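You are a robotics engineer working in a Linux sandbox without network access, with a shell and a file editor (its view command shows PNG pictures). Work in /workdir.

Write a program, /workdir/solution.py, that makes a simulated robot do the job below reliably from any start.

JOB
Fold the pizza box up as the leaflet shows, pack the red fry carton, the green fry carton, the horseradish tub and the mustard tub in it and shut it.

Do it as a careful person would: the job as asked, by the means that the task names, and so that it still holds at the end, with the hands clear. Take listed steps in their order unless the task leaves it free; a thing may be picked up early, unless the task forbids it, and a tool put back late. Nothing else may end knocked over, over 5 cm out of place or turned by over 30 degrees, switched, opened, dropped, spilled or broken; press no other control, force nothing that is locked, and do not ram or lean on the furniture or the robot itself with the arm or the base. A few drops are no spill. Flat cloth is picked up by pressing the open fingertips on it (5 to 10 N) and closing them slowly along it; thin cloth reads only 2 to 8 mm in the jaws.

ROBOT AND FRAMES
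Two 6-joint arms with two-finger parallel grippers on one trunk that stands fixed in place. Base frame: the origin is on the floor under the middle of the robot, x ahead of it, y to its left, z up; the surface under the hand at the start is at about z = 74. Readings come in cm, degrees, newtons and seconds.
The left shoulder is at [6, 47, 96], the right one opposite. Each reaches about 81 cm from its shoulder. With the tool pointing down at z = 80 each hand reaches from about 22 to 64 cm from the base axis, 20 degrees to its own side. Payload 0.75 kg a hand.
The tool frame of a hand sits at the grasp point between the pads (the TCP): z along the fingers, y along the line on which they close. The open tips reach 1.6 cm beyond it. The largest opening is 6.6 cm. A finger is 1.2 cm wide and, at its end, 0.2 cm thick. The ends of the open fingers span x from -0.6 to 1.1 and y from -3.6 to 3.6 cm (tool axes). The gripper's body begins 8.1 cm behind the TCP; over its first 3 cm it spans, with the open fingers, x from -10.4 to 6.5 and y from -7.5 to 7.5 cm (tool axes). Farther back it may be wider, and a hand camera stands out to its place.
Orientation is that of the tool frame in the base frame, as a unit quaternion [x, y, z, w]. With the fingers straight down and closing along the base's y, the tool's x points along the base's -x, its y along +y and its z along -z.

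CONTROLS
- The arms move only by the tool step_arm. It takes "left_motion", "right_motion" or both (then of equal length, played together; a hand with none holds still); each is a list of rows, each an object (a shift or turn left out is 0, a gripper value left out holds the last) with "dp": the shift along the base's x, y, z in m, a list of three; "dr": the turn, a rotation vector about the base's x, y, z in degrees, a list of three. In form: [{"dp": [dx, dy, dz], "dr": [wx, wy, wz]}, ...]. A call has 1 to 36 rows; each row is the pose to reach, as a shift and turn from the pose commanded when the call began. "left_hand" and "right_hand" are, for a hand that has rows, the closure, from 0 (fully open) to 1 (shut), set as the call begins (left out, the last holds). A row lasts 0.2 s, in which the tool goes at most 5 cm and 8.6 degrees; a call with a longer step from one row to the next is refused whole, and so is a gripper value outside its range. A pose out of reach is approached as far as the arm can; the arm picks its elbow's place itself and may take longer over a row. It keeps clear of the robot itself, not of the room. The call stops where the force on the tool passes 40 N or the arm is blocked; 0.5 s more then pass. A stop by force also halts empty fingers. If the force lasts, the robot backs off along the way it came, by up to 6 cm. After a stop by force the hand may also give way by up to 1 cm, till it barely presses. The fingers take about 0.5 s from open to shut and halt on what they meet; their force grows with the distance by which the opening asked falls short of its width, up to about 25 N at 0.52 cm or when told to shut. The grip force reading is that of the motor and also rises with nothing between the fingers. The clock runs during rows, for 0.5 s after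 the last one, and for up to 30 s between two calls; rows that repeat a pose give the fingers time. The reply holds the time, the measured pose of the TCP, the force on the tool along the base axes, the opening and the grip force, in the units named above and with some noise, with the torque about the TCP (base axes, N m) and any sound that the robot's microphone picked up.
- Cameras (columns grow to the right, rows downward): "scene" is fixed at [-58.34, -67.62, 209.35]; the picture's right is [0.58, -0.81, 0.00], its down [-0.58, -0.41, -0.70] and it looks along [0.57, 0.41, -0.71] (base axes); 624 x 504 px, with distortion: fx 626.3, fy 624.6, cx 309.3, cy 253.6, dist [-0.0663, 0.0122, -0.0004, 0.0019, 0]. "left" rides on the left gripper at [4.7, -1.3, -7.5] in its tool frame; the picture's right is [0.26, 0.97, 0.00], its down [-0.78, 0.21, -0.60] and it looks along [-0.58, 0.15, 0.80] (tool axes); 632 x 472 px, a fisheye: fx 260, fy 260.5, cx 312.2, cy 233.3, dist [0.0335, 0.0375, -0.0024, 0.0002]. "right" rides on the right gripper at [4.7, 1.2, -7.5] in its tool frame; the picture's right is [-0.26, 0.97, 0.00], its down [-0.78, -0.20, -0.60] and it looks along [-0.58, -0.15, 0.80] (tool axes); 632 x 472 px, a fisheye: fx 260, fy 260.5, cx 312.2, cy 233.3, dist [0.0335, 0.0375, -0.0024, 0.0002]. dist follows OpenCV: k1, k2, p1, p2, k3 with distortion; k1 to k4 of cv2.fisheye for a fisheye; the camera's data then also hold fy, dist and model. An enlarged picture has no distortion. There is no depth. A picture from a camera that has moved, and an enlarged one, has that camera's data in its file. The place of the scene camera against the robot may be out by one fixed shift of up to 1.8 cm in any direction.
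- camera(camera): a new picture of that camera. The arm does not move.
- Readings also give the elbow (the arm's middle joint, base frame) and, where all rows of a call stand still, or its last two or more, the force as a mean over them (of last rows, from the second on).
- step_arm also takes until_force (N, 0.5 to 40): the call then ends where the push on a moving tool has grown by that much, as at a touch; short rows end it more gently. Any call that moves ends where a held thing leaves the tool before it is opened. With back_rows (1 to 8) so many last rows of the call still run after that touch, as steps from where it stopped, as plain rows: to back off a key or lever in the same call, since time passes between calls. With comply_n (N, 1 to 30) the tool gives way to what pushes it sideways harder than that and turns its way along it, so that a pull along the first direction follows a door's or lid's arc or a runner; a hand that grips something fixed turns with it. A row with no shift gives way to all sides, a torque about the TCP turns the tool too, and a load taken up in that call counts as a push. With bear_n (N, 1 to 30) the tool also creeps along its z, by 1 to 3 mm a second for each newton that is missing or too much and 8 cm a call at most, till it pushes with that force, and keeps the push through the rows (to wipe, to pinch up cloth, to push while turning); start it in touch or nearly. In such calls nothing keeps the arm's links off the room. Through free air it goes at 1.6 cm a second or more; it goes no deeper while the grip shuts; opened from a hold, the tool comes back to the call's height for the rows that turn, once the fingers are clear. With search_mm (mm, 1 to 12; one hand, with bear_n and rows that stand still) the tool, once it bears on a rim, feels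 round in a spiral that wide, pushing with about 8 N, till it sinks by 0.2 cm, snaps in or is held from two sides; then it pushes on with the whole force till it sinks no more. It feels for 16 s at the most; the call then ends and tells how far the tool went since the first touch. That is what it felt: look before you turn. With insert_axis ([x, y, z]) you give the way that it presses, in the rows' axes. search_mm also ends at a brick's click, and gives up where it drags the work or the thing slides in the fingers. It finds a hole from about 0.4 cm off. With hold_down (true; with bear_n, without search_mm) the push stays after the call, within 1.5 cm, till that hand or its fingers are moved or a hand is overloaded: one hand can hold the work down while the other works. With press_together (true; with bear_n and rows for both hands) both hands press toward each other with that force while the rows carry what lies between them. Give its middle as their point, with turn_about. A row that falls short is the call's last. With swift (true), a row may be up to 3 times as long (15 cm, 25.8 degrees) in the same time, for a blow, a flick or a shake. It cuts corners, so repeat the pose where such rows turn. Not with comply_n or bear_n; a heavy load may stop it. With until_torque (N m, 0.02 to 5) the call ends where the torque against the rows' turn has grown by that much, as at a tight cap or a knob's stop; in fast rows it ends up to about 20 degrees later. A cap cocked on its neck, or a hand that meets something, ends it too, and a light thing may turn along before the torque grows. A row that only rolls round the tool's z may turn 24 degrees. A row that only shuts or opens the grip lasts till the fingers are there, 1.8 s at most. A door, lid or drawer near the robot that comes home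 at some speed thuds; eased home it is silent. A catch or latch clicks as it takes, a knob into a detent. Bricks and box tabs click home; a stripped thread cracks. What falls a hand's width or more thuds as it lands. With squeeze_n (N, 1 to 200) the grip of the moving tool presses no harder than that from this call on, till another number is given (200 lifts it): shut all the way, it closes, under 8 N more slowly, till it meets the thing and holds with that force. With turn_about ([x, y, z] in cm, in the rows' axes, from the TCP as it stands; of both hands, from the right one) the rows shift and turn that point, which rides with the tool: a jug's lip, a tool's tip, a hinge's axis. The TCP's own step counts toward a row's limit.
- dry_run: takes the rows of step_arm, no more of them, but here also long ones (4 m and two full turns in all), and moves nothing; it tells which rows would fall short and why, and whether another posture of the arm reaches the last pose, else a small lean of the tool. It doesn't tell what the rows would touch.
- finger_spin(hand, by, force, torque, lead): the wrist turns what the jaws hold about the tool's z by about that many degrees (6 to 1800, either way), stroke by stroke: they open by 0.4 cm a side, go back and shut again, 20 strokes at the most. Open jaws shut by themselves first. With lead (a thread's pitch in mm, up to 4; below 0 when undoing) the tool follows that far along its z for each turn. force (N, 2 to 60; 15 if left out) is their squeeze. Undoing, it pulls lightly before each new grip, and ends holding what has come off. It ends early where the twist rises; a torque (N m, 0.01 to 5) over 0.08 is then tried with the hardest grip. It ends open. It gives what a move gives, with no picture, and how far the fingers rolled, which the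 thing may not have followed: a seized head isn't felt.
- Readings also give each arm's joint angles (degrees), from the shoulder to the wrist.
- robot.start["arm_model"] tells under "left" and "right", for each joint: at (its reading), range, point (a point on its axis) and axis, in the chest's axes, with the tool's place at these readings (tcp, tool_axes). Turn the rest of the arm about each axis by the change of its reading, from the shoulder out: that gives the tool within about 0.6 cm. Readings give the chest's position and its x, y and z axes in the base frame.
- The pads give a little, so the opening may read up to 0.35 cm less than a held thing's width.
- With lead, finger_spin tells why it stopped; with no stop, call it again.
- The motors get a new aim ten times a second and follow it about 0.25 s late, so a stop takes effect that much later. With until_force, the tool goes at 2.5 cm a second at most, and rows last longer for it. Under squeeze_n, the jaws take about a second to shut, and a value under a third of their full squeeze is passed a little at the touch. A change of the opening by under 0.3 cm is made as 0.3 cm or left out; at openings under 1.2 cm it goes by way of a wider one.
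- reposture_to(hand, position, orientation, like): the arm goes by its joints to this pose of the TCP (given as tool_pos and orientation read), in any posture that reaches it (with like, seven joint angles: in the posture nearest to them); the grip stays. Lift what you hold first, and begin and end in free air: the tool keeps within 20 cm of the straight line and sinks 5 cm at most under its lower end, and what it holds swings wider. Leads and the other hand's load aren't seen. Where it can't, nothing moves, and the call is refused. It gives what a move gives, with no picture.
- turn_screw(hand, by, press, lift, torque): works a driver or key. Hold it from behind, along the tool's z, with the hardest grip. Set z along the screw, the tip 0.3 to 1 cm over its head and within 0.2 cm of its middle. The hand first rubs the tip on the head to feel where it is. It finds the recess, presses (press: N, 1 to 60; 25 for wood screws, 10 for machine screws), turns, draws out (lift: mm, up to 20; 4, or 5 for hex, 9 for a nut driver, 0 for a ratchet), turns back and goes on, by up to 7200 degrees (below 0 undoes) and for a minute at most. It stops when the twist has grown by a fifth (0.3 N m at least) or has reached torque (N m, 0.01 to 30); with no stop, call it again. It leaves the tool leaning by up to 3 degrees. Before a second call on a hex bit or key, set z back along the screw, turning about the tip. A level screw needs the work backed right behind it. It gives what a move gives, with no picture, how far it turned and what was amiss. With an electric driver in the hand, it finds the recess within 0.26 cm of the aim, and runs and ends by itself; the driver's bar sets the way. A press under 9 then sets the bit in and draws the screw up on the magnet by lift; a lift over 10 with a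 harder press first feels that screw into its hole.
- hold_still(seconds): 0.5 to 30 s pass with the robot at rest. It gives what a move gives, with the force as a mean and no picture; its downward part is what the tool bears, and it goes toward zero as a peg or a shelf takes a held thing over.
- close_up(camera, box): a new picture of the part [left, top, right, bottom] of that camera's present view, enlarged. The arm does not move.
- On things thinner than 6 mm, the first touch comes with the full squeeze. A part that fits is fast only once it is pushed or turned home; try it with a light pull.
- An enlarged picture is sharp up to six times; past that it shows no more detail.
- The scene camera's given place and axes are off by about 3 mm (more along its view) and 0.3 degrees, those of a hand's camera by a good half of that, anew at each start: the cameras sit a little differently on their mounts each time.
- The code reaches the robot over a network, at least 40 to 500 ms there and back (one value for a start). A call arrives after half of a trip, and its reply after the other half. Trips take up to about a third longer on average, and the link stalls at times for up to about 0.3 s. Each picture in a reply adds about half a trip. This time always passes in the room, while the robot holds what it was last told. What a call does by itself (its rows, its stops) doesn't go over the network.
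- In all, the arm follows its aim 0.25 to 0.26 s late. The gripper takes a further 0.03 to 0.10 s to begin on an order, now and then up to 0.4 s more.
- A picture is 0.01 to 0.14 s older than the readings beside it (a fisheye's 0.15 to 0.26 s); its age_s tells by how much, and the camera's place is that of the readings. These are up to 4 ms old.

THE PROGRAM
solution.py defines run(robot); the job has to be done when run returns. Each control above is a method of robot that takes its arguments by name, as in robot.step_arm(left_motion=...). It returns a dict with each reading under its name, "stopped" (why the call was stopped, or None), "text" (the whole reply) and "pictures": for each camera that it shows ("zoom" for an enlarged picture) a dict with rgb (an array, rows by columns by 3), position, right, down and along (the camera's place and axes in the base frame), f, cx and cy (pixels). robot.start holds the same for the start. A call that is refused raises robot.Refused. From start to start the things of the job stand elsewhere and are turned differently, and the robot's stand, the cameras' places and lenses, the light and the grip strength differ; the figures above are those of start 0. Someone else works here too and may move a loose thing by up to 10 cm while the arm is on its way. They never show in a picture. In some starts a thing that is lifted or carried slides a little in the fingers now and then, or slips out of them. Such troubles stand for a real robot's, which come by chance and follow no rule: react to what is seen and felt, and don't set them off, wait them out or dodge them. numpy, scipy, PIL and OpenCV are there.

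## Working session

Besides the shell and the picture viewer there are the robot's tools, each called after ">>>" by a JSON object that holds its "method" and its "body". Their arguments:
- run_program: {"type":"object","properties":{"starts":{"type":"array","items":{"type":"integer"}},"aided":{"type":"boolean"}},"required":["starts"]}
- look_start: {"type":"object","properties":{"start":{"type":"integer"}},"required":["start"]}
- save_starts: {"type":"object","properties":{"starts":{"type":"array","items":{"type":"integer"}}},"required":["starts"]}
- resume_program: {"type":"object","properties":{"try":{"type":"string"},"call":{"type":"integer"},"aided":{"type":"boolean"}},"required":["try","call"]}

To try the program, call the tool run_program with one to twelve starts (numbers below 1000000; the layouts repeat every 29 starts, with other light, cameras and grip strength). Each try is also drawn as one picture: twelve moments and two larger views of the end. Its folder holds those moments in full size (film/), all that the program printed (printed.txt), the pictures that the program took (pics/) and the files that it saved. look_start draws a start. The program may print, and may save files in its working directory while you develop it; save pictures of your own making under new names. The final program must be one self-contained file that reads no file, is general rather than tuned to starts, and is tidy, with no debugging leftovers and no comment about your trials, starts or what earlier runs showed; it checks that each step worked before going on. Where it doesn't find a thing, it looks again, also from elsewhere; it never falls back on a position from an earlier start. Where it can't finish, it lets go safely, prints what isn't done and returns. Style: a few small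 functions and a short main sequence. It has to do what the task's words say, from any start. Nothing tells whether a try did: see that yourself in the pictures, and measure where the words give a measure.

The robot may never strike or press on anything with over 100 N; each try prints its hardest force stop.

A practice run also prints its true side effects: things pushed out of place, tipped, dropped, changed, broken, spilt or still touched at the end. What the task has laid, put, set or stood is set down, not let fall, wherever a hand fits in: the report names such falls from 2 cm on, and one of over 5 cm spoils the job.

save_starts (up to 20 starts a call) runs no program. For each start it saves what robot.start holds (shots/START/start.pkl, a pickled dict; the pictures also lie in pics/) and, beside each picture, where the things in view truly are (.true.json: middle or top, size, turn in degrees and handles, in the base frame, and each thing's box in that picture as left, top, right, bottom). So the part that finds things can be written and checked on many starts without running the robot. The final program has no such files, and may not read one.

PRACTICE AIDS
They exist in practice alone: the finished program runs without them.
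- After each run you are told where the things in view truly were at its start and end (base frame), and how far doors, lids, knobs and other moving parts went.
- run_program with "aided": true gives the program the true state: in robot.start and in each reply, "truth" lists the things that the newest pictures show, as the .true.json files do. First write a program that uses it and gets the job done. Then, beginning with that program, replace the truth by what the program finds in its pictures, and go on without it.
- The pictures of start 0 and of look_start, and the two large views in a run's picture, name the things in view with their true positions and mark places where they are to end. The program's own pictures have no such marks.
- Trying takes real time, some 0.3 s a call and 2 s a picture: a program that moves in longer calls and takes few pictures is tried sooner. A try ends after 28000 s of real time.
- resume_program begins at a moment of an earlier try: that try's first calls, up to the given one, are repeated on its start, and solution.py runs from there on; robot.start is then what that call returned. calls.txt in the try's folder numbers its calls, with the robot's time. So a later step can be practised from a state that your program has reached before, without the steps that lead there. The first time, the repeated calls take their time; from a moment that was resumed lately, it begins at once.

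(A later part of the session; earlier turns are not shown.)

```bash
cd /workdir/s; wc -l *.py; cat f_fold.py
```

```text
    93 a_geo.py
   195 b_arm.py
   104 c_box.py
   154 d_cam.py
   158 d_fit.py
   112 dev.py
   146 e_move.py
   103 e_survey.py
     2 ed.py
    26 ev.py
   483 f_fold.py
    74 fake.py
     7 fd.py
    23 feas.py
   228 g_pack.py
    34 h_main.py
    12 i_run.py
    30 lib.py
     9 off.py
     8 pk.py
    21 plan.py
    11 t.py
    12 t10.py
    13 t11.py
    29 t2.py
    13 t3.py
     9 t4.py
    22 t5.py
    16 t6.py
     6 t7.py
    24 t8.py
    18 t9.py
    16 tr.py
     4 x1.py
     9 x2.py
    15 x3.py
    17 x4.py
  2256 total
# ---------------------------------------------------------------- holding and sliding

def release(rig):
    if rig.held:
        lift_off(rig, rig.held[0])
        rig.held = None


def hold(rig, arm, spot, away, press, coming=({},), bearings=range(0, 360, 15)):
    """Presses the box down at a spot, the hand as far towards away (box axes) as can be and clear of the coming folds."""
    def at(bearing, lean, flip, height=0.0):
        return rig.box.floor @ leaning(np.add(spot, height * Z), bearing, lean, flip)

    def cost(bearing, lean, flip):
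        return lean / 15 - (carry(inv(rig.box.floor) @ at(bearing, lean, flip), PALM[:, :3]) @ away - PALM[:, 3]).min() / 2

    if rig.held and rig.held[:2] == (arm, spot) and arm.push.any():
        return
    release(rig)
    drag(rig, 1.8)
    things = np.concatenate([clutter(rig)] + [rig.box.bent(angles).points() for angles in coming])
    _, option = choose(rig, [arm], list(product(bearings, (15, 25, 35, 45, 55), SIGNS)), lambda *o: [at(*o), at(*o, 7)], things, cost, alone=True)
    say('hold', option)
    if room(rig, arm, arm.solve(at(*option, 2.1)), things, OPEN, FINGERS) < 0.5:
        park(rig, rig.other(arm))
    approach(rig, arm, lambda: at(*option, 2.1), OPEN)
    rig.move(arm, [at(*option, 0.5), (at(*option), -Z * press)], speed=1)
    rig.held = arm, spot, away, press, coming, bearings


def steady(rig):
    """A stop of either arm takes the push off the holding hand; this puts it back."""
    if rig.held:
        hold(rig, *rig.held)


def slide(rig, spots, where, goal, width, press, look=None):
    """Slides a thing over the table to the frame goal, each of the given arms pressing on one of its spots."""
    def at(spot, bearing, lean, flip, share=0.0, height=0.0):
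        return nudge(where(), gap(where(), goal) * share) @ leaning(spot + height * Z, bearing, lean, flip)

    def way(option):
        pull = at(*option, 1)[:3, 3] - at(*option)[:3, 3]
        pull = 0.4 * press * pull / max(1, np.linalg.norm(pull)) - press * Z
        return [at(*option, 0, 1.3), at(*option, 0, 0.5)] + [(at(*option), -press * Z * k / 3) for k in (1, 2, 3)] + [
            (at(*option, share), pull) for share in np.linspace(0, 1, count)]

    chosen = {}
    for arm in spots:
        options = product(spots[arm], range(0, 360, 15), (0, 15, 30) if width == OPEN else (20, 30, 38, 45, 50), SIGNS)
        _, chosen[arm] = choose(rig, [arm], list(options), lambda *o: [at(*o, 0, 3), at(*o), at(*o, 1), at(*o, 1, 3)], around(rig),
                                lambda spot, bearing, lean, flip: lean / 10 + np.linalg.norm(spot - spots[arm][0]) / 8, alone=True)
        say('slide', arm.name, chosen[arm])
        if not approach(rig, arm, lambda: at(*chosen[arm], 0, 2.1), width, look, 1.8):
            return False
    count = 3 + int(max(np.linalg.norm(gap(at(*option), at(*option, 1))[:3]) for option in chosen.values()))
    rig.play({arm: arm.plan(way(option), 9, 20) for arm, option in chosen.items()}, rest=2)
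    lift_off(rig, *chosen)
    return True


def station(rig, work):
    """Where the box is to stand for folding its 'walls' or its 'lid', or for 'packing'; it keeps the way round that it lies."""
    way, ahead = -np.sign(rig.box.floor[1, 1]), max(36, rig.edge + 7.5)
    places = {'walls': (max(39.5, ahead + 1.5), 10 * way), 'lid': (max(39.5, ahead), 10 * way),
              'packing': (ahead, 0.8 + (2.6 - (ahead - 36) / 3) * way)}
    return (*places[work], 90 + 90 * way)


def drag(rig, slack=1.2):
    """Brings the box to its station; while the lid lies flat, a second hand on it turns the box as well."""
    flat, front = max(rig.box.angles['side', s] for s in SIGNS) < 10, rig.front
    spots = {front: [y * Y + 0.4 * Z for y in ((-4, 2, -12, -18) if flat else (0, 4, -3, -5))
                     if cdist(carry(rig.box.floor, [y * Y]), clutter(rig)).min() > 4]}
    if rig.box.angles['back'] < 10:
        spots[rig.other(front)] = [y * Y + 0.4 * Z for y in (27, 30, 22)]
    for slack in (slack, 1.2, 1.5, 1.8, 1.8, 1.8, 1.8):
        goal = standing(*rig.station[:2], rig.station[2] if len(spots) > 1 else rig.box.place[2])
        off = gap(rig.box.floor, goal)
        if not spots[front] or np.linalg.norm(off[:3]) < slack and abs(off[5]) < 3 * slack:
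            return
        release(rig)
        park(rig, rig.other(front))
        if slide(rig, spots, lambda: rig.box.floor, goal, OPEN, 8):
            rig.box = Box(rig.box.place + 0.85 * off[[0, 1, 5]], rig.box.angles)
            observe(rig, eyes=list(spots))
            tell(rig, 'dragged')
    raise Failed('the box does not slide')


# ---------------------------------------------------------------- folding

def prying(H, inset, flip, tilt, level, width=OPEN, height=CARD / 2):
    return astride(H, np.array([-inset, 0, height]), level, -width / 2, flip, tilt)


def pry(rig, arm, name, length, lifted, inset, along, flip, tilt):
    """Lifts a flat panel: one fingertip bears on the card behind its crease, the other takes the edge, and the hand rocks back."""
    for level in (88, 88, 87.3, 88.7) * 2:
        def at(*more):
            return prying(rig.box.crease(name, along), inset, flip, tilt, *more)

        def rocking(rise, width, press):
            return at(level + rise, width), along_axes(rig.box.crease(name), (-3, 0, -press))

        approach(rig, arm, lambda: at(level, OPEN, 1.5), OPEN)
        held = rig.move(arm, [at(level, OPEN, 0.5), (at(level), -19 * Z)], speed=1)
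        held = held and rig.move(arm, [rocking(0, length + inset - 0.15, 19)], grip=length - 1.2, squeeze_n=11, rest=6)
        tell(rig, 'taken', arm.width)
        for rises in ((1, 2, 4, 6, 8, 10, 12, 15, 18, 21), range(24, 43, 3)):
            press = 18 if rises[0] == 1 or np.linalg.norm(arm.force) < 27 else 11
            held = held and rig.move(arm, [rocking(rise, arm.width, press) for rise in rises]) and arm.width > length - 1.0
        if held:
            rig.move(arm, [rocking(rise, arm.width, 7) for rise in (38, 33, 28)])
            rig.move(arm, [at(level + 24, OPEN, 0.6), at(level, OPEN, 0.7), at(level, OPEN, 3)], grip=OPEN, squeeze_n=200)
        else:
            rig.move(arm, [shifted(arm.tool(), 3 * Z)], grip=OPEN, squeeze_n=200)
        observe(rig, lifted if held else {}, [arm], 0)
        steady(rig)
        tell(rig, 'pried', held)
        if held:
            return
    raise Failed('a panel would not come off the table')


def raise_side(rig, arm, name):
    """Pries a side wall off the table and pushes it so far over that it springs back to upright."""
    inset, s = 6 - WALL, name[1]
    hold(rig, rig.other(arm), (-2.2 * s, 5.5, 0.4), Y, 15, [{('side', 1): 90, ('side', -1): 90}])

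    def at(along, flip, tilt, tip):
        return astride(rig.box.crease(name, along), tip, np.interp(tip[2], (0, 3), (88.5, 90)), OPEN / 2, flip, tilt)

    def poses(along, flip, tilt):
        return [prying(rig.box.crease(name, along), inset, flip, tilt, level) for level in (130, 88.5)] + [at(along, flip, tilt, arc(WALL, a)) for a in (90, 150)]

    def pushing(angle):
        tip = arc(WALL, angle) - (0.06, 0, 1.3 - angle / 200) if angle < 90 else arc(WALL - 0.8, angle) + arc(CARD / 2, angle - 90)
        across = np.interp(angle, (20, 90, 130), (2, 4, 6))
        inward = 1 + across * np.tan(np.radians(60 - angle)) if angle < 60 else 0
        return at(*option, tip), along_axes(rig.box.crease(name), arc(across, angle + 90) - arc(inward, angle))

    _, option = choose(rig, [arm], list(product((-3 * s, -5 * s, -7 * s), SIGNS, range(-25, 26, 5))), poses, around(rig),
                       lambda along, flip, tilt: abs(tilt) / 5 + abs(along) / 2)
    say('panel', name, option)
    if rig.box.angles[name] < 12:
        pry(rig, arm, name, WALL, {name: 22}, inset, *option)
    travel(rig, arm, at(*option, np.array([WALL + 0.4, 0, 2.8])), OPEN)
    rig.settle(arm, at(*option, np.array([WALL + 0.4, 0, 2.8])))
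    rig.move(arm, [at(*option, np.array([WALL + 0.3, 0, 0.4]))], speed=1)
    if rig.move(arm, [pushing(angle) for angle in np.linspace(19, 150, 20)], speed=1, rest=1):
        rig.insist(arm, -Z)
        tell(rig, 'top', arm.force.round(), arm.push)
        rig.wait(15)
    rig.move(arm, [at(*option, arc(WALL - 0.7, angle)) for angle in np.linspace(130, 75, 5)] + [at(*option, np.array([1.5, 0, 7]))], speed=1.5)
    ears = [(ear, s) for ear in ('front ear', 'back ear')]
    rig.box = rig.box.bent(dict.fromkeys(ears, -25))
    if observe(rig, {name: 88}, [arm]).angles[name] < 65:
        rig.box = rig.box.bent(dict.fromkeys(ears, 0))
        return False
    observe(rig, {name: 90, **dict.fromkeys(ears, -25)}, [arm], 0)
    return True


def fold_ear(rig, arm, name):
    """Takes a front ear from above and turns it so far that it springs back square to its wall."""
    hold(rig, rig.other(arm), (0, 5.5, 0.4), Y, 15)
    side = PANELS[name][0]
    end = np.sign(rig.box.bent({side: 90}).crease(name)[2, 1])

    def at(flip, angle, box=None):
        H = (box or rig.box.bent({side: 90})).crease(name, 3.2 * end)
        return slanting(H, arc(3.4, angle), angle, 0, end, flip)

    def over():
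        return pose(at(flip, rig.box.angles[name], rig.box)[:3, 3], at(flip, 20)[:3, :3])

    _, (flip,) = choose(rig, [arm], [(1,), (-1,)], lambda flip: [at(flip, a) for a in (20, 60, 100, 157)], around(rig))
    approach(rig, arm, lambda: shifted(over(), 3 * Z), 4.5)
    rig.move(arm, [over(), at(flip, 20)], speed=1.5)
    rig.move(arm, [at(flip, 20)], grip=0, squeeze_n=10, rest=5)
    rig.move(arm, [at(flip, a) for a in np.linspace(20, 157, 24)[1:]], spin=6.5, rest=6)
    rig.wait(5)
    pinched = arm.width > 0.1
    tell(rig, 'ear top', arm.width)
    rig.move(arm, [at(flip, a) for a in np.linspace(157, 90, 12)[1:]], spin=6.5)
    rig.move(arm, [shifted(at(flip, 90), up * Z) for up in (0, 0, 0, 4)], grip=2.5, squeeze_n=200)
    return observe(rig, {name: 89 if pinched else 20}, [arm], 0 if pinched else ANY).angles[name] > 65


def rolled(front, fold, radius=3.5):
    """A point on the inner wall's outer face and the way to push it, in the front crease's frame, for a fold of up to 180 over the wall's top."""
    box = Box((0, 0, 0), {'front': front, 'top': min(fold, 90), 'inner': max(0, fold - 90)})
    tip = arc(radius, box.angles['inner']) + arc(CARD / 2, box.angles['inner'] - 90)
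    return carry(inv(box.crease('front')) @ box.crease('inner'), tip), arc(1, front + fold + 90)


def raise_front(rig, arm, name):
    """Pries the front's end off the table, gets under it and pushes the wall up and its top over."""
    hold(rig, rig.other(arm), (0, 5.5, 0.4), Y, 15)
    way = [(np.array([11.9, 0, 3]), 0 * Z, 85), (np.array([11.8, 0, 0.1]), 0 * Z, 65), (np.array([9.9, 0, 0.1]), 0 * Z, 58)]
    way += [(*rolled(front, 22, np.interp(front, (20, 70), (3.5, 2))), max(58, front)) for front in np.linspace(20, 90, 8)]
    way += [(*rolled(90, fold, 2), 90) for fold in np.linspace(22, 95, 6)[1:]]

    def poses(flip, tilt):
        return [astride(rig.box.crease(name), tip, elevation, OPEN / 2, flip, tilt) for tip, _, elevation in way]

    _, option = choose(rig, [arm], list(product(SIGNS, range(-20, 21, 10))), lambda *o: poses(*o)[::2], around(rig), lambda flip, tilt: abs(tilt) / 10)
    say('sweep', option)
    if rig.box.frames['inner'][2, 2] > np.cos(np.radians(12)):
        pry(rig, arm, 'top', 5.89, {'inner': 14}, 0.2, 0, *option)
    first, *path = poses(*option)
    travel(rig, arm, first, OPEN)
    rig.settle(arm, first)
    pushes = [along_axes(rig.box.crease(name), (2 if k < 10 else 8) * push) for k, (_, push, _) in enumerate(way[1:])]
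    rig.move(arm, list(zip(path, pushes)), speed=1.2, rest=6)
    tell(rig, 'sweep', arm.force.round())
    rig.move(arm, path[:9:-1] + [shifted(path[10], 3 * Z)], speed=1.5)
    return observe(rig, {name: 47, 'top': 39, 'inner': 16}, [arm]).angles[name] > 30


def roll_front(rig, arm, name):
    """Folds the inner wall down between the fingers, squeezes the double wall and draws it down till the tabs click."""
    hold(rig, rig.other(arm), (0, 5.5, 0.4), Y, 15)

    def at(flip, tip, width, push=0, elevation=90):
        return astride(rig.box.crease('front'), np.array(tip, float), elevation, -width / 2, flip), -push * Z

    _, (flip,) = choose(rig, [arm], [(1,), (-1,)], lambda flip: [at(flip, tip, OPEN)[0] for tip in ((5, 0, 8), (-4, 0, 6), (-4, 0, 1))], clutter(rig))
    def raising():
        if rig.box.angles['top'] + rig.box.angles['inner'] < 88:
            return [at(flip, rolled(50, 50)[0] + 3 * X, OPEN)] + [at(flip, rolled(a, a)[0], OPEN, 3 * (a > 70), 105 - 0.3 * a) for a in np.linspace(50, 90, 6)]
        return [at(flip, tip + arc(OPEN, 145), OPEN, 0, 55) for tip in (arc(10, 43), arc(3.8, 30), arc(3.8, 60), arc(3.8, 88))]

    approach(rig, arm, lambda: raising()[0][0], OPEN)
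    folded = (rig.move(arm, raising()[1:], speed=1.5)
              and rig.move(arm, [at(flip, rolled(90, 100)[0], 4.6, 3, 78)], grip=4.6, speed=0.5)
              and rig.move(arm, [at(flip, (-3.9, 0, 3), 4.4, 5)], speed=0.7))
    if folded:
        rig.move(arm, [at(flip, (-1.6, 0, 0.6), 2, 8), at(flip, (-0.8, 0, 0.8), 1, 3)], speed=0.6, grip=0, squeeze_n=14, rest=2)
    tell(rig, 'closed', arm.width, arm.force.round())
    rig.clicks = 0
    for squeeze in (9, 13, 17):
        if not 0.5 < arm.width < 3.5:
            break
        for push in (0, -5, 5, -5, 0):
            rig.move(arm, [at(flip, (-arm.width, 0, 1), arm.width + 0.15, push)], grip=0, squeeze_n=200, rest=2)
            tell(rig, 'squeezed', arm.width, arm.force.round())
            if arm.width < 0.95:
                break
        for push in range(16, 45, 7):
            if not rig.clicks and arm.width > 0.5 and arm.force[2] < 28 and arm.tool()[2, 3] > TABLE + 2:
                rig.move(arm, [at(flip, (-0.85, 0, 0.5), 1, push)], grip=0, squeeze_n=squeeze, rest=1)
                tell(rig, 'pushed', push, arm.width, arm.force.round())
        rig.move(arm, [at(flip, (-0.85, 0, 0.5), 1)])
        if rig.clicks:
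            break
        rig.move(arm, [at(flip, (-1.2, 0, 1.2), 1.7)], grip=1.7, squeeze_n=200, rest=1)
    T = at(flip, (-0.85, 0, 0.8), 1)[0] if rig.clicks else arm.tool()
    rig.move(arm, [T, T, T, shifted(T, 7 * Z)], grip=4 if rig.clicks else OPEN, squeeze_n=200)
    if rig.clicks:
        locked = {'front': 89.5, 'top': 81.5, 'inner': 98, **{(part, s): 90 for part in ('side', 'front ear') for s in SIGNS}}
        rig.box = rig.box.bent(locked)
    observe(rig, {} if rig.clicks else {'front': 54, 'top': 50, 'inner': 50}, [arm])
    return rig.clicks > 0


def push_ear(rig, arm, name):
    """Pushes a back ear round with the shut fingers, far enough that it stays square to its wall."""
    rig.station = station(rig, 'lid')
    hold(rig, rig.other(arm), (0, -1, 0.4), -Y, 15)
    start = rig.box.angles[name] - 22

    def at(bearing, lean, flip, angle):
        H = rig.box.crease(name, 3.9 * np.sign(rig.box.crease(name)[2, 1]))
        T, normal = leaning(carry(H, arc(4, angle)), bearing, lean, flip), along_axes(H, arc(1, angle + 90))
        thickness = CARD / 2 + np.abs(normal @ T[:3, :3]) @ (0.6, 0.35, 0.7)
        return shifted(T, 0.8 * T[:3, 2] - thickness * normal), 2 * normal * (angle > start)

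    _, option = choose(rig, [arm], list(product(range(0, 360, 30), (0, 10, 20, 30, 40, 50), SIGNS)), lambda *o: [at(*o, a)[0] for a in (start, 60, 157)],
                       around(rig), lambda bearing, lean, flip: lean / 12)
    say('ear', option)
    approach(rig, arm, lambda: shifted(at(*option, start)[0], 4.5 * Z), 0)
    sweep = [at(*option, a) for a in np.linspace(start, 157, 16)]
    rig.move(arm, sweep[:5], speed=1.2, rest=1)
    arm.learn()
    rig.move(arm, sweep[5:], speed=1.2, rest=20)
    tell(rig, 'ear top')
    over = shifted(at(*option, 70)[0], 4 * Z)
    rig.move(arm, [at(*option, a)[0] for a in (135, 112, 90, 70)] + [over], speed=1.5)
    rig.move(arm, [over], grip=OPEN, rest=2)
    return observe(rig, {name: 96}, [arm]).angles[name] > 65


def raise_lid(rig, arm, name):
    """Pries the flap off the table, gets under the lid and pushes the back wall up."""
    hold(rig, rig.other(arm), (0, -1, 0.4), -Y, 15)
    way = [(np.array([28.9, 0, 3]), 85), (np.array([28.6, 0, 0.5]), 65), (np.array([26.0, 0, 0.5]), 50)]
    way += [(arc(25.7, angle), 50) for angle in (*np.linspace(5, 104, 12), 90, 75, 60)] + [(arc(30, 52), 50)]

    def poses(flip, tilt):
        return [astride(rig.box.crease(name), tip, elevation, OPEN / 2, flip, tilt) for tip, elevation in way]

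    if rig.box.frames['flap'][2, 2] > np.cos(np.radians(12)):
        _, option = choose(rig, [arm], list(product((0, -3, 3), SIGNS, range(-20, 21, 10))),
                           lambda along, *o: [prying(rig.box.crease('flap', along), 1.3, *o, level) for level in (130, 88.5)],
                           around(rig), lambda along, flip, tilt: abs(along) / 2 + abs(tilt) / 10)
        say('lid pry', option)
        pry(rig, arm, 'flap', 4.51, {'flap': 23}, 1.3, *option)
    _, option = choose(rig, [arm], list(product(SIGNS, range(-40, 41, 10))), lambda *o: poses(*o)[::2], clutter(rig), lambda flip, tilt: abs(tilt) / 10)
    say('lid sweep', option)
    first, *path = poses(*option)
    travel(rig, arm, first, OPEN)
    rig.settle(arm, first)
    rig.move(arm, path[:14], speed=1.5)
    rig.wait(10)
    rig.move(arm, path[14:])
    return observe(rig, {name: 34}, [arm]).frames['lid'][2, 2] < np.cos(np.radians(20))


def bend(rig, arm, name, alongs, end, tilts, top):
    """Takes a panel that stands free by its faces and rolls it round its crease; tells whether it stayed in the jaws."""
    start = rig.box.angles[name]

    def at(flip, tilt, along, angle, out=0.0):
        return slanting(rig.box.crease(name), arc(3 - tilt / 150, angle, along), angle, tilt, end, flip, 0, out)

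    _, option = choose(rig, [arm], list(product(SIGNS, tilts, alongs)), lambda *o: [at(*o, start, 4)] + [at(*o, a) for a in np.linspace(start, top, 4)],
                       clutter(rig), lambda flip, tilt, along: abs(tilt - tilts[0]) / 10 + abs(along - alongs[0]) / 3)
    say('bend', name, option)
    approach(rig, arm, lambda: at(*option, start, 4), OPEN)
    rig.move(arm, [at(*option, start)], speed=1.5)
    rig.move(arm, [at(*option, start)], grip=0, squeeze_n=200, rest=2)
    tell(rig, 'pinched', arm.width)
    rig.move(arm, [at(*option, a) for a in np.linspace(start, top, 20)[1:]], spin=7, rest=15)
    tell(rig, 'rolled', arm.width, arm.force.round())
    pinched = arm.width > 0.1
    rig.move(arm, [at(*option, a) for a in np.linspace(top, 75, 8)[1:]], spin=7)
    rig.move(arm, [at(*option, 75, out) for out in (0, 0, 0, 4.5)], grip=2.5)
    return pinched


def crimp(rig, arm, name):
    """Bites a bent wing flat against the lid, so that it stays square when it is let go; tells whether both were in the jaws."""
    def at(flip, tilt, angle, width, inset, lift=2.0, out=0.0):
        return slanting(rig.box.crease(name, 6 * name[1]), np.array([-inset, 0, lift]), angle, -tilt, name[1], flip, width / 2, out)

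    def poses(*option):
        return [at(*option, *stop) for stop in ((135, 5.4, 1.3, -1.7, 6), (135, 5.4, 1.3, -1.7), (135, 5.4, 1.4, -0.5), (157, 3.7, 3.3, -0.5))]

    _, option = choose(rig, [arm], list(product(SIGNS, (25, 15, 5, 0))), poses, np.r_[clutter(rig), carry(rig.box.frames['flap'], SHEETS['flap'])],
                       lambda flip, tilt: max(0, tilt - (5 if flip == name[1] else 15)) / 5 + 2 * rig.tried.count((name, (flip, tilt))))
    rig.tried.append((name, option))
    say('crimp', name, option)
    approach(rig, arm, lambda: at(*option, 135, 5.4, 1.3, -1.7, 6), 5.4)
    rig.move(arm, [at(*option, 135, 5.4, 1.3, -1.7), at(*option, 135, 5.4, 1.4)], speed=1.5)
    for angle, width, inset in ((145, 4.6, 2.3), (155, 3.8, 3.4)):
        rig.move(arm, [at(*option, angle, width, inset)], grip=width, speed=0.6, rest=1)
        tell(rig, 'biting')
    rig.move(arm, [at(*option, 167, 1, 3.4)], grip=0, speed=0.4, rest=15)
    tell(rig, 'shut', arm.width, arm.force.round())
    bitten = 0.35 < arm.width < 1.3
    rig.move(arm, [at(*option, 155, OPEN, 2.3, -0.8, out) for out in (0, 0, 6)], grip=OPEN, speed=1.5)
    return bitten


def fold_wing(rig, arm, name):
    hold(rig, rig.other(arm), (0, 5, 0.4), -0.3 * Y, 20)
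    if rig.box.angles[name] < 55:
        felt = bend(rig, arm, name, (4.6 * name[1],), name[1], (20, 10, 30, 0), 128)
        observe(rig, {name: 70 if felt else 30, 'flap': 0}, [arm], 0 if felt else ANY)
        steady(rig)
        tell(rig, 'bent')
    if rig.box.angles[name] < 55:
        return False
    felt = crimp(rig, arm, name)
    return observe(rig, {name: 98 if felt else 70}, [arm], 28).angles[name] > 85


def fold_flap(rig, arm, name):
    """The flap is left springy: pressing on the front wall, it is what keeps the box shut."""
    hold(rig, rig.other(arm), (0, -1, 0.4), -Y, 15)
    felt = bend(rig, arm, name, (0, -2 * arm.sign, -4 * arm.sign), -arm.sign, (70, 80, 75, 65, 60, 90), 116)
    return observe(rig, {name: 64 if felt else 20}, [arm], 0 if felt else ANY).angles[name] > 50


def lid_way(back, lid):
    """Fingertip, elevation, its offset and the grip for the stops that take the lid from the given angles down onto the box.
    A fresh lid crease is stiff and carries the back wall up with it; once it has been bent, the wall is raised by itself."""
    def on_lid(back, lid, radius, off=0.3, width=OPEN, elevation=25):
        tip = arc(5.31, back) + arc(radius, back + lid) + arc(off, back + lid - 90)
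        return tip, max(elevation, np.degrees(np.arcsin(np.clip(-tip[0] / OPEN, 0, 1)))), -width / 2, width

    if lid < 15:
        way = [on_lid(back, lid, 20, 4.2, 0, 33), on_lid(back, lid, 16.5, 2.5, 0, 30)]
        way += [on_lid(angle, lid, radius, 0.8, 0) for angle, radius in np.linspace((back, 16.5), (70, 13), 5)]
        way += [on_lid(70, 0, 8, 0.8, 0), on_lid(76, 0, 10), on_lid(76, 0, 5.9)] + [on_lid(90, angle, 5.9) for angle in (0, 12, 25, 35)]
    else:
        way = [(np.array([x, 0, z]), 45, 0, 0) for x, z in ((13, 3), (9, 0.6), (4.3, 0.6))]
        way += [(arc(4.4, angle) + arc(0.4, angle - 90), 45, 0, 0) for angle in range(30, 91, 20)]
        way += [(arc(4.4, 89), 37, width / 2, width) for width in (1.5, 3.2, 4.9)]
    return way + [on_lid(90, angle, 5.9) for angle in (45, 58, 72, 83, 89, 94)]


def lower_lid(rig, arm):
    """Pushes the lid over with one finger while the other comes to back the box; gives the poses that go on to shut it."""
    way = lid_way(rig.box.angles['back'], rig.box.angles['lid'])

    def poses(flip, tilt):
        return [astride(rig.box.crease('back'), *stop[:3], flip, tilt) for stop in way]

    _, option = choose(rig, [arm], list(product(SIGNS, range(-40, 41, 10))), poses, clutter(rig), lambda flip, tilt: abs(tilt) / 10)
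    say('shut', option)
    approach(rig, arm, lambda: poses(*option)[0], 0)
    path = poses(*option)
    for T, stop in zip(path[1:-4], way[1:]):
        if not rig.move(arm, [T], speed=1.2, grip=stop[3], rest=1):
            raise Failed('the lid does not come over')
        tell(rig, 'lid', arm.force.round(), rig.other(arm).force.round())
    return path[-4:]


def ease_lid(rig, arm, low):
    """Lowers the lid till its flap is seen to hang just over the front wall; gives how far the hand had to go beyond its pose."""
    rig.box, beyond = rig.box.bent({'back': 90}), 0 * Z
    for _ in range(3):
        rig.move(arm, [shifted(low, beyond)], speed=0.5, rest=1)
        angles = observe(rig, {'lid': 67}, [rig.other(arm)], 0).angles
        short = 158 - angles['back'] - angles['lid']
        tell(rig, 'let go', round(short, 1))
        beyond = beyond - np.clip(short, -6, 9) / 10 * Z
        if short < 3:
            break
    if short > 9:
        raise Failed('the lid does not come down')
    return beyond


def shut(rig, arm, name):
    """Lowers the lid with one hand while the other tucks the flap in behind the front wall."""
    helper = rig.other(arm)
    hold(rig, helper, (0, -9.55, 5.6), 0 * Y, 10, [{'back': 90, name: angle} for angle in (35, 45, 55, 65)], [270])
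    low, lower, deeper, home = lower_lid(rig, arm)
    rig.held = None
    rig.move(helper, [shifted(helper.tool(), along_axes(rig.box.floor, shift)) for shift in ((0, 0, 0.6), (0, -6, 2))])
    beyond = ease_lid(rig, arm, low)
    lower, deeper, home = shifted(lower, beyond), shifted(deeper, beyond), shifted(home, beyond / 2)
    box, hinge = rig.box, np.array([-19.3, 0, 5.31])
    fold, touch = carry(inv(box.crease('front')) @ box.crease('flap'), [0 * X, arc(3.7, box.angles['flap'])])
    slope = np.degrees(np.arctan2(*(fold - hinge)[::-2])) - 10
    stops = [touch + (2, 0, 0.7), touch + (0.5, 0, 0.2)]
    stops += [hinge + arc(*polar) for polar in ((17, slope), (17, 4), (17.1, 1.2), (17.9, 2.2), (20, 4), (25, 9))]

    def tucking(flip, tilt):
        return [astride(box.crease('front'), tip, 25, 0, flip, tilt) for tip in stops]

    _, option = choose(rig, [helper], list(product(SIGNS, range(-40, 41, 10))), tucking, clutter(rig), lambda flip, tilt: abs(tilt) / 10)
    say('tuck', option)
    first, *tuck = tucking(*option)
    travel(rig, helper, first, 0)
    rig.settle(helper, first)
    rig.move(helper, tuck[:2], speed=0.5, rest=2)
    tell(rig, 'tucking', helper.force.round())
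    rig.play({helper: helper.plan(tuck[2:4], 0.5), arm: arm.plan([lower], 0.15)}, rest=2)
    tell(rig, 'tucking', helper.force.round())
    rig.play({helper: helper.plan(tuck[4:5], 0.2), arm: arm.plan([(deeper, -3 * Z)], 0.2)}, rest=2)
    tell(rig, 'tucking', helper.force.round())
    rig.move(helper, tuck[5:], speed=1)
    rig.move(arm, [(home, -8 * Z)], speed=0.4, rest=8)
    tell(rig, 'tucking', helper.force.round())
    rig.move(arm, [lower, lower, lower, (home, -8 * Z)], speed=0.4, rest=20)
    tell(rig, 'tucking', helper.force.round())
    rig.move(arm, [shifted(home, along_axes(box.floor, shift)) for shift in ((0, 0.3, 0.5), (0, 8, 16))])
    park(rig, arm)
    park(rig, helper)
    rig.box = rig.box.bent({'flap': 86})
    box = observe(rig, {'back': 88, name: 93}, rig.arms)
    if box.angles['back'] + box.angles[name] > 173:
        return True
    observe(rig, {'back': 52, name: 54, 'flap': 45}, rig.arms)
    return False
```

```bash
cd /workdir/s; cat a_geo.py b_arm.py c_box.py
```

```text
"""Folds a pizza box, packs two fry cartons and two sauce tubs in it and shuts it (cm, degrees, newtons)."""
from collections import namedtuple
from contextlib import suppress
from itertools import product

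import cv2
import numpy as np
from scipy.optimize import least_squares
from scipy.spatial import cKDTree
from scipy.spatial.distance import cdist
from scipy.spatial.transform import Rotation

TABLE = 74.0
X, Y, Z = np.eye(3)
SIGNS = (1, -1)


class Failed(Exception):
    """A step could not be done."""


# ---------------------------------------------------------------- poses

def turn(vector):
    return cv2.Rodrigues(np.radians(np.asarray(vector, float)))[0]


def unit(vector):
    return np.asarray(vector, float) / np.linalg.norm(vector)


def pose(place=(0, 0, 0), axes=np.eye(3)):
    T = np.eye(4)
    T[:3, :3], T[:3, 3] = axes, place
    return T


def inv(T):
    return pose(-T[:3, :3].T @ T[:3, 3], T[:3, :3].T)


def carry(T, points):
    return np.asarray(points, float) @ T[:3, :3].T + T[:3, 3]


def gap(A, B):
    """The shift and the turn that lead from pose A to pose B."""
    return np.r_[B[:3, 3] - A[:3, 3], Rotation.from_matrix(B[:3, :3] @ A[:3, :3].T).as_rotvec(degrees=True)]


def nudge(T, step):
    return pose(T[:3, 3] + step[:3], turn(step[3:]) @ T[:3, :3])


def shifted(T, shift):
    return pose(T[:3, 3] + shift, T[:3, :3])


def arc(radius, angle, along=0.0):
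    """A point in a crease's frame: x is the panel lying flat, z its inner side, y runs along the crease."""
    return np.array([radius * np.cos(np.radians(angle)), along, radius * np.sin(np.radians(angle))])


def hand(tip, pointing, closing, offset=0.0):
    """The tool pose that has the fingertip at tool y = offset on the given point."""
    z = unit(pointing)
    y = unit(closing - z * np.dot(closing, z))
    axes = np.array([np.cross(y, z), y, z]).T
    return pose(tip - axes @ (0.27, offset, 1.6), axes)


def leaning(tip, bearing, lean, flip):
    """A hand on a point that leans towards the given compass bearing, with its fingers side by side."""
    back = turn(Z * bearing) @ X
    return hand(tip, -Z - np.tan(np.radians(lean)) * back, flip * np.cross(Z, back))


def astride(H, tip, elevation, offset, flip, tilt=0):
    """A hand across the crease H that comes from the given elevation; offset > 0 means its outer finger's tip."""
    return H @ hand(tip, -arc(1, elevation, np.tan(np.radians(tilt))), flip * arc(1, elevation - 90), flip * offset)


def slanting(H, tip, angle, tilt, end, flip, offset=0.0, out=0.0):
    """A hand with its pads at an angle about the crease H. It points along the crease from the given end,
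    or by tilt towards it; offset > 0 means the tip of the finger that is ahead in the sense of folding."""
    pointing = -end * Y * np.cos(np.radians(tilt)) - arc(np.sin(np.radians(tilt)), angle)
    return H @ hand(tip - out * pointing, pointing, flip * arc(1, angle + 90), flip * offset)


def along_axes(H, vector):
    return H[:3, :3] @ np.asarray(vector, float)


# ---------------------------------------------------------------- arms

JOINTS = [0, 1, 3, 4, 5, 6]
UPPER, FORE, TOOL = np.array([5.95, 0, 30]), 30.0, 20.0
FRICTION = np.array([0.3, 0.5, 0.45, 0.17, 0.18, 0.33])
STIFFNESS = np.array([100.0, 400, 400, 30, 65, 18])
SAG = np.array([0, 0.9, 0.45, 0, 0, 0])
OPEN = 6.6
FINGER = np.array([(.3, .3, 1, .6), (.3, .55, -.1, .8), (-.2, .85, -1.4, .9), (.9, .85, -1.4, .9), (-.7, 1.3, -3.2, 1.1),
                   (1.3, 1.3, -3.2, 1.1), (-1.2, 1.7, -5.5, 1.4), (1.6, 1.7, -5.5, 1.4)])
PALM = np.array([(x, y, -9, 1.9) for x in (-2.2, 1.4) for y in (-6, -3, 0, 3, 6)] + [
    (5, 0, -7.6, 1.7), (-5.5, 0, -11.5, 1.8), (-9, 0, -11.8, 3), (0, 0, -12, 3), (0, 0, -16, 3.5), (0, 0, -20, 3.6)])
FINGERS = 2 * len(FINGER)


class Arm:
    """Kinematics of one arm, with what has been learnt of its reading errors and its sag."""

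    def __init__(self, name, start):
        model, camera = start['arm_model'][name], start['pictures'][name]
        self.name, self.sign = name, (-1 if name == 'left' else 1)
        self.shoulder = np.add(model['point'][1], start['chest position'])
        self.limits = np.array(model['range'])[JOINTS]
        self.limits[2, 1] = 157
        self.q = np.array(model['at'])[JOINTS]
        self.goal = self.q.copy()
        self.error = self.learnt = np.zeros(15)
        self.bias, self.slack, self.push = -SAG, np.zeros(6), np.zeros(3)
        self.width, self.force, self.adrift = OPEN, np.zeros(3), False
        self.sent = pose(self.chain(self.q + self.bias)[0][:3, 3], np.diag([-1.0, 1, -1]))
        self.mount = inv(self.chain(self.q)[0]) @ camera_pose(camera)

    def chain(self, q):
        """The tool's pose, the joints' axes and a point on each."""
        upper = turn(Z * self.sign * q[0]) @ turn(Y * q[1])
        fore = upper @ turn(Y * q[2]) @ turn(Z * self.sign * q[3])
        tool = fore @ turn(Y * q[4]) @ turn(Z * self.sign * q[5])
        elbow = self.shoulder + upper @ UPPER
        wrist = elbow + FORE * fore[:, 2]
        axes = [Z * self.sign, upper[:, 1], upper[:, 1], fore[:, 2] * self.sign, fore[:, 1], tool[:, 2] * self.sign]
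        return pose(wrist + TOOL * tool[:, 2], tool), np.array(axes), np.array([self.shoulder] * 2 + [elbow] + [wrist] * 3)

    def tool(self, q=None, error=None):
        error = self.error if error is None else error
        return shifted(self.chain((self.q if q is None else q) + error[:6])[0], error[6:9])

    def eye(self, q=None, error=None):
        error = self.error if error is None else error
        return self.tool(q, error) @ self.mount @ pose(error[9:12], turn(error[12:]))

    def solve(self, T, near=None, margin=1.5):
        """The joint readings for a tool pose, or None where it is out of reach."""
        wrist = T[:3, 3] - TOOL * T[:3, 2] - self.error[6:9] - self.shoulder
        upper, crook = np.linalg.norm(UPPER), np.arctan2(UPPER[0], UPPER[2])
        cosine = (wrist @ wrist - upper ** 2 - FORE ** 2) / (2 * upper * FORE)
        if abs(cosine) > np.cos(np.radians(3.5 * margin)):
            return None
        bend, swing = np.arccos(cosine), np.arctan2(wrist[1], wrist[0])
        rise = np.arctan2(np.hypot(*wrist[:2]), wrist[2]) - np.arctan2(FORE * np.sin(bend), upper + FORE * cosine) - crook
        M = (turn(Z * np.degrees(swing)) @ turn(Y * np.degrees(rise + bend + crook))).T @ T[:3, :3]
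        found = [np.degrees([self.sign * swing, rise, bend + crook, self.sign * np.arctan2(s * M[1, 2], s * M[0, 2]),
                             s * np.arccos(np.clip(M[2, 2], -1, 1)), self.sign * np.arctan2(s * M[2, 1], -s * M[2, 0])])
                 - self.error[:6] for s in (1, -1)]
        q = found[0] if near is None else min(found, key=lambda q: abs(q[3] - near[3]))
        return q if np.all((q > self.limits[:, 0] + margin) & (q < self.limits[:, 1] - margin)) else None

    def spheres(self, q=None, width=None):
        """Fingers, hand and forearm as spheres (x, y, z, radius), the fingers first."""
        T, _, points = self.chain((self.goal if q is None else q) + self.error[:6])
        finger = FINGER + [0, (self.width if width is None else width) / 2, 0, 0]
        parts = np.r_[finger, finger * [1, -1, 1, 1], PALM]
        fore = points[3] + np.linspace(0.15, 1, 7)[:, None] * (points[2] - points[3])
        return np.c_[np.r_[carry(T, parts[:, :3]), fore] + self.error[6:9], np.r_[parts[:, 3], [3.6] * 7]]

    def body(self):
        """The whole arm as spheres, where it is now."""
        elbow = self.chain(self.q)[2][2]
        return np.r_[self.spheres(self.q), np.c_[np.linspace(self.shoulder - 15 * Z, self.shoulder, 4), [6] * 4], np.c_[np.linspace(self.shoulder, elbow, 9), [4.5] * 9]]

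    def plan(self, way, speed=3.0, spin=6.0):
        """Steps (joint readings, push) through tool poses, each of which may come paired with a push."""
        T0, push0, q, steps = self.tool(self.goal), self.push, self.goal, []
        for stop in way:
            T, push = stop if isinstance(stop, tuple) else (stop, np.zeros(3))
            d = gap(T0, T)
            n = int(np.ceil(max(np.linalg.norm(d[:3]) / speed, np.linalg.norm(d[3:]) / spin, np.linalg.norm(push - push0) / 3, 0.1)))
            for share in np.arange(1, n + 1) / n:
                last, q = q, self.solve(nudge(T0, d * share), q)
                if q is None or np.abs(q - last).max() > 60:
                    raise Failed(f'the {self.name} arm cannot reach {T[:3, 3].round()}')
                steps.append((q, push0 + (push - push0) * share))
            T0, push0 = T, push
        return steps

    def command(self, q, push):
        """The pose to send for a step: it leads the joints by their sag, their friction and the strain of the push."""
        self.slack = np.clip(self.slack + (q - self.goal) / 0.1, -1, 1)
        self.goal, self.push = q, push
        T, axes, points = self.chain(q)
        strain = np.cross(axes, carry(T, 1.6 * Z) - points) @ push / STIFFNESS
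        return self.chain(q + self.bias + FRICTION * self.slack + strain)[0]

    def learn(self):
        self.bias = np.clip(self.bias + np.clip(self.goal - self.q, -1, 1), -SAG - 1.5, 1.5 - SAG)
        self.goal = self.q.copy()


class Rig:
    """The robot's calls, keeping both arms' state up to date."""

    def __init__(self, robot):
        self.robot = robot
        self.arms = [Arm(name, robot.start) for name in ('left', 'right')]
        self.clicks, self.held, self.front, self.station = 0, None, None, None
        self.greys, self.scene, self.scene_error = {}, robot.start['pictures']['scene'], np.zeros(6)
        self.box, self.items, self.tried = None, {}, []
        self.edge, self.fixed, self.barred = None, np.zeros((0, 3)), np.zeros((0, 2))
        self.note(robot.start)

    def other(self, arm):
        return self.arms[arm is self.arms[0]]

    def note(self, reply):
        for arm in self.arms:
            arm.q = np.array(reply[arm.name + '_joint angles'])[JOINTS]
            arm.force = np.array(reply[arm.name + '_wrist_force'])
            arm.width = reply[arm.name + '_finger_gap']
        self.clicks += reply['text'].count('click')
        return reply

    def look(self, camera):
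        return self.robot.camera(camera=camera)['pictures'][camera]

    def wait(self, seconds):
        self.note(self.robot.hold_still(seconds=seconds))

    def play(self, paths, grips={}, rest=0, **options):
        """Runs planned steps of one or both arms; tells whether they ran to their end."""
        count = max(map(len, paths.values())) + rest
        marks = [[arm.sent for arm in paths]]
        for k in range(count):
            steps = [(A, gap(A, arm.command(*path[min(k, len(path) - 1)]))) for A, (arm, path) in zip(marks[-1], paths.items())]
            n = 1 + int(max(max(np.linalg.norm(d[:3]) / 4.8, np.linalg.norm(d[3:]) / 8.4) for _, d in steps))
            marks += [[nudge(A, d * share) for A, d in steps] for share in np.arange(1, n + 1) / n]
        for first in range(1, len(marks), 36):
            for arm, poses in zip(paths, zip(*marks[first:first + 36])):
                options[arm.name + '_motion'] = [{'dp': (d[:3] / 100).tolist(), 'dr': d[3:].tolist()} for d in (gap(arm.sent, T) for T in poses)]
                arm.sent = poses[-1]
                if arm in grips:
                    options[arm.name + '_hand'] = float(np.clip(1 - grips[arm] / OPEN, 0, 1))
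            reply = self.note(self.robot.step_arm(**options))
            if reply['stopped']:
                for arm in self.arms:
                    arm.goal, arm.sent, arm.push, arm.adrift = arm.q.copy(), arm.chain(arm.q)[0], np.zeros(3), True
                return False
            for arm in paths:
                if f'{arm.name} hand out of reach' in reply['text']:
                    self.resume(arm)
                    return False
        return True

    def move(self, arm, way, speed=3.0, spin=6.0, grip=None, **options):
        return self.play({arm: arm.plan(way, speed, spin)}, {} if grip is None else {arm: grip}, **options)

    def resume(self, arm):
        """A stop leaves the commanded pose unknown; this sets it anew, in free air."""
        for lift in (0, 2, 5):
            q = arm.solve(shifted(arm.tool(), lift * Z), arm.q, 0)
            T = arm.command(arm.q if q is None else q, np.zeros(3))
            try:
                self.note(self.robot.reposture_to(hand=arm.name, position=T[:3, 3].tolist(), orientation=Rotation.from_matrix(T[:3, :3]).as_quat().tolist()))
            except self.robot.Refused:
                continue
            arm.sent, arm.adrift = T, False
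            return
        arm.goal, arm.sent, arm.adrift = arm.q.copy(), arm.chain(arm.q)[0], True

    def insist(self, arm, way, within=0.12, most=22):
        """Pushes harder along the given way till the tool has got as far as it was sent."""
        for _ in range(4):
            T = arm.tool(arm.goal)
            short = (T[:3, 3] - arm.tool()[:3, 3]) @ way
            if short < within or arm.push @ way > most or not self.move(arm, [(T, arm.push + way * min(4, 5 * short + 0.5))], rest=1):
                return

    def settle(self, arm, T, within=0.12):
        """Brings the tool onto T in free air by its readings."""
        for _ in range(2):
            arm.learn()
            if np.linalg.norm(arm.tool()[:3, 3] - T[:3, 3]) < within:
                return
            self.move(arm, [T], 1.5, 3, rest=1)
        arm.learn()


# ---------------------------------------------------------------- the box
# Its frame: the middle of the floor, y towards the lid, the front at -y; a side s is +1 or -1 along x.

def both(half):
    return half + [(-x, y) for x, y in half[::-1]]


CARD, WALL = 0.28, 5.32
PANELS = {  # name: (parent, a point of the crease, the way from the crease into the panel, outline lying flat)
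    'floor': (None, None, None, both([(9.15, -9.65), (9.15, 9.65)])),
    'front': ('floor', (0, -9.65), -Y, both([(9.25, -9.65), (9.25, -14.96)])),
    'top': ('front', (0, -14.96), -Y, both([(9.1, -14.96), (8.92, -15.64)])),
    'inner': ('top', (0, -15.64), -Y, both([(8.9, -15.64), (8.6, -20.85)])),
    'back': ('floor', (0, 9.65), Y, both([(9.15, 9.65), (9.15, 14.96)])),
    'lid': ('back', (0, 14.96), Y, both([(8.8, 14.96), (8.8, 33.26)])),
    'flap': ('lid', (0, 33.26), Y, both([(8.24, 33.26), (7.06, 37.77)]))}
for _s in (1, -1):
    PANELS['side', _s] = ('floor', (9.15 * _s, 0), X * _s, [(x * _s, y) for x, y in [(9.15, -9.4), (14.47, -9.4), (14.47, 9.4), (9.15, 9.4)]])
    PANELS['wing', _s] = ('lid', (8.7 * _s, 24), X * _s, [(x * _s, y) for x, y in [
        (8.7, 15.35), (10.05, 16.1), (11.25, 17.15), (12.27, 18.65), (13.22, 20.55), (13.22, 30.88), (8.7, 32.66)]])
    for _name, _e in (('front ear', -1), ('back ear', 1)):
        PANELS[_name, _s] = (('side', _s), (9.15 * _s, 9.32 * _e), Y * _e, [(x * _s, y * _e) for x, y in [
            (9.5, 9.32), (14.28, 9.32), (14.28, 13.3), (13.3, 15.35), (9.5, 15.35)]])


def filled(outline, height=0.0, step=1.0):
    """Points that cover a flat outline."""
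    outline = np.array(outline, np.float32)
    grid = product(*[np.linspace(lo, hi, int((hi - lo) / step) + 2) for lo, hi in zip(outline.min(0), outline.max(0))])
    return np.array([(x, y, height) for x, y in grid if cv2.pointPolygonTest(outline, (float(x), float(y)), True) > -0.3])


def sides(outline):
    """The corners of a convex outline, the way to the next corner and the outward direction between them."""
    corners = np.c_[outline, [CARD / 2] * len(outline)]
    ways = np.roll(corners, -1, 0) - corners
    outward = np.cross(ways, Z) / np.linalg.norm(ways, axis=1)[:, None]
    return corners, ways, outward * np.sign(outward[0] @ (corners[0] - corners.mean(0)))


def flat_crease(name):
    _, point, out, _ = PANELS[name]
    return pose((*point, CARD / 2), np.array([out, np.cross(Z, out), Z]).T)


def standing(x, y, yaw, height=0.0):
    return pose((x, y, TABLE + height), turn(Z * yaw))


SHEETS = {name: filled(panel[3], CARD / 2) for name, panel in PANELS.items()}
SIDES = [sides(panel[3]) for panel in PANELS.values()]
RIM_PANEL, RIM_POINT, RIM_OUT = map(np.array, zip(*[
    (k, corner + share * way, out) for k, panel in enumerate(SIDES) for corner, way, out in zip(*panel)
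    for share in np.linspace(0, 1, int(np.linalg.norm(way) / 0.7) + 1, endpoint=False)[1:]]))
CREASES = {name: flat_crease(name) for name in PANELS if name != 'floor'}


class Box:
    """Where the box stands and how far each crease is folded; frames carry the panels there from the flat blank."""

    def __init__(self, place, angles=()):
        self.place = np.array(place, float)
        self.angles = {**dict.fromkeys(CREASES, 0.0), **dict(angles)}
        self.floor = standing(*self.place)
        self.frames = {'floor': self.floor}
        for name, C in CREASES.items():
            parent, angle = self.frames[PANELS[name][0]], self.angles[name]
            self.frames[name] = parent @ C @ pose(axes=turn(-Y * angle)) @ inv(C) if angle else parent

    def bent(self, angles):
        return Box(self.place, {**self.angles, **angles})

    def crease(self, name, along=0.0):
        return self.frames[PANELS[name][0]] @ CREASES[name] @ pose(Y * along)

    def points(self):
        return np.concatenate([carry(self.frames[name], sheet) for name, sheet in SHEETS.items()])

    def rim(self):
        """Points along the edges of all panels, with the outward direction and the panel's normal at each."""
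        frames = np.array(list(self.frames.values()))[RIM_PANEL, :3]
        turned = [np.einsum('nij,nj->ni', frames[..., :3], vectors) for vectors in (RIM_POINT, RIM_OUT)]
        return turned[0] + frames[..., 3], turned[1], frames[..., 2]

    def depth(self, origin, points):
        """Where the rays from origin through the points first meet the card, as shares of the way to them."""
        nearest = np.full(len(points), np.inf)
        for T, (corners, _, outward) in zip(self.frames.values(), SIDES):
            start, ways = carry(inv(T), origin), (points - origin) @ T[:3, :3]
            share = (CARD / 2 - start[2]) / (ways[:, 2] + 1e-12)
            inside = ((start + share[:, None] * ways) @ outward.T < (corners * outward).sum(1) + 0.12).all(1) & (share > 0)
            nearest[inside] = np.minimum(nearest, share)[inside]
        return nearest


# ---------------------------------------------------------------- the things to pack
# Their frame: the middle of the underside, x along the length.

Kind = namedtuple('Kind', 'outline width height turns score nearest')
CARTON = Kind(both([(5.9, -2.7), (5.9, 2.7)]), 5.4, 2.4, (0, 180), 0.48, 25.5)
FRIES = np.array(both([(5.3, -2.35), (5.3, 2.35)]))
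TUB = Kind([tuple(arc(2.55, angle)[::2]) for angle in range(0, 360, 20)], 5.1, 2.7, range(0, 360, 30), 0.55, 22.5)
KINDS = {'red fry carton': CARTON, 'green fry carton': CARTON, 'horseradish tub': TUB, 'mustard tub': TUB}
TOPS = {name: filled(kind.outline, kind.height) for name, kind in KINDS.items()}
```

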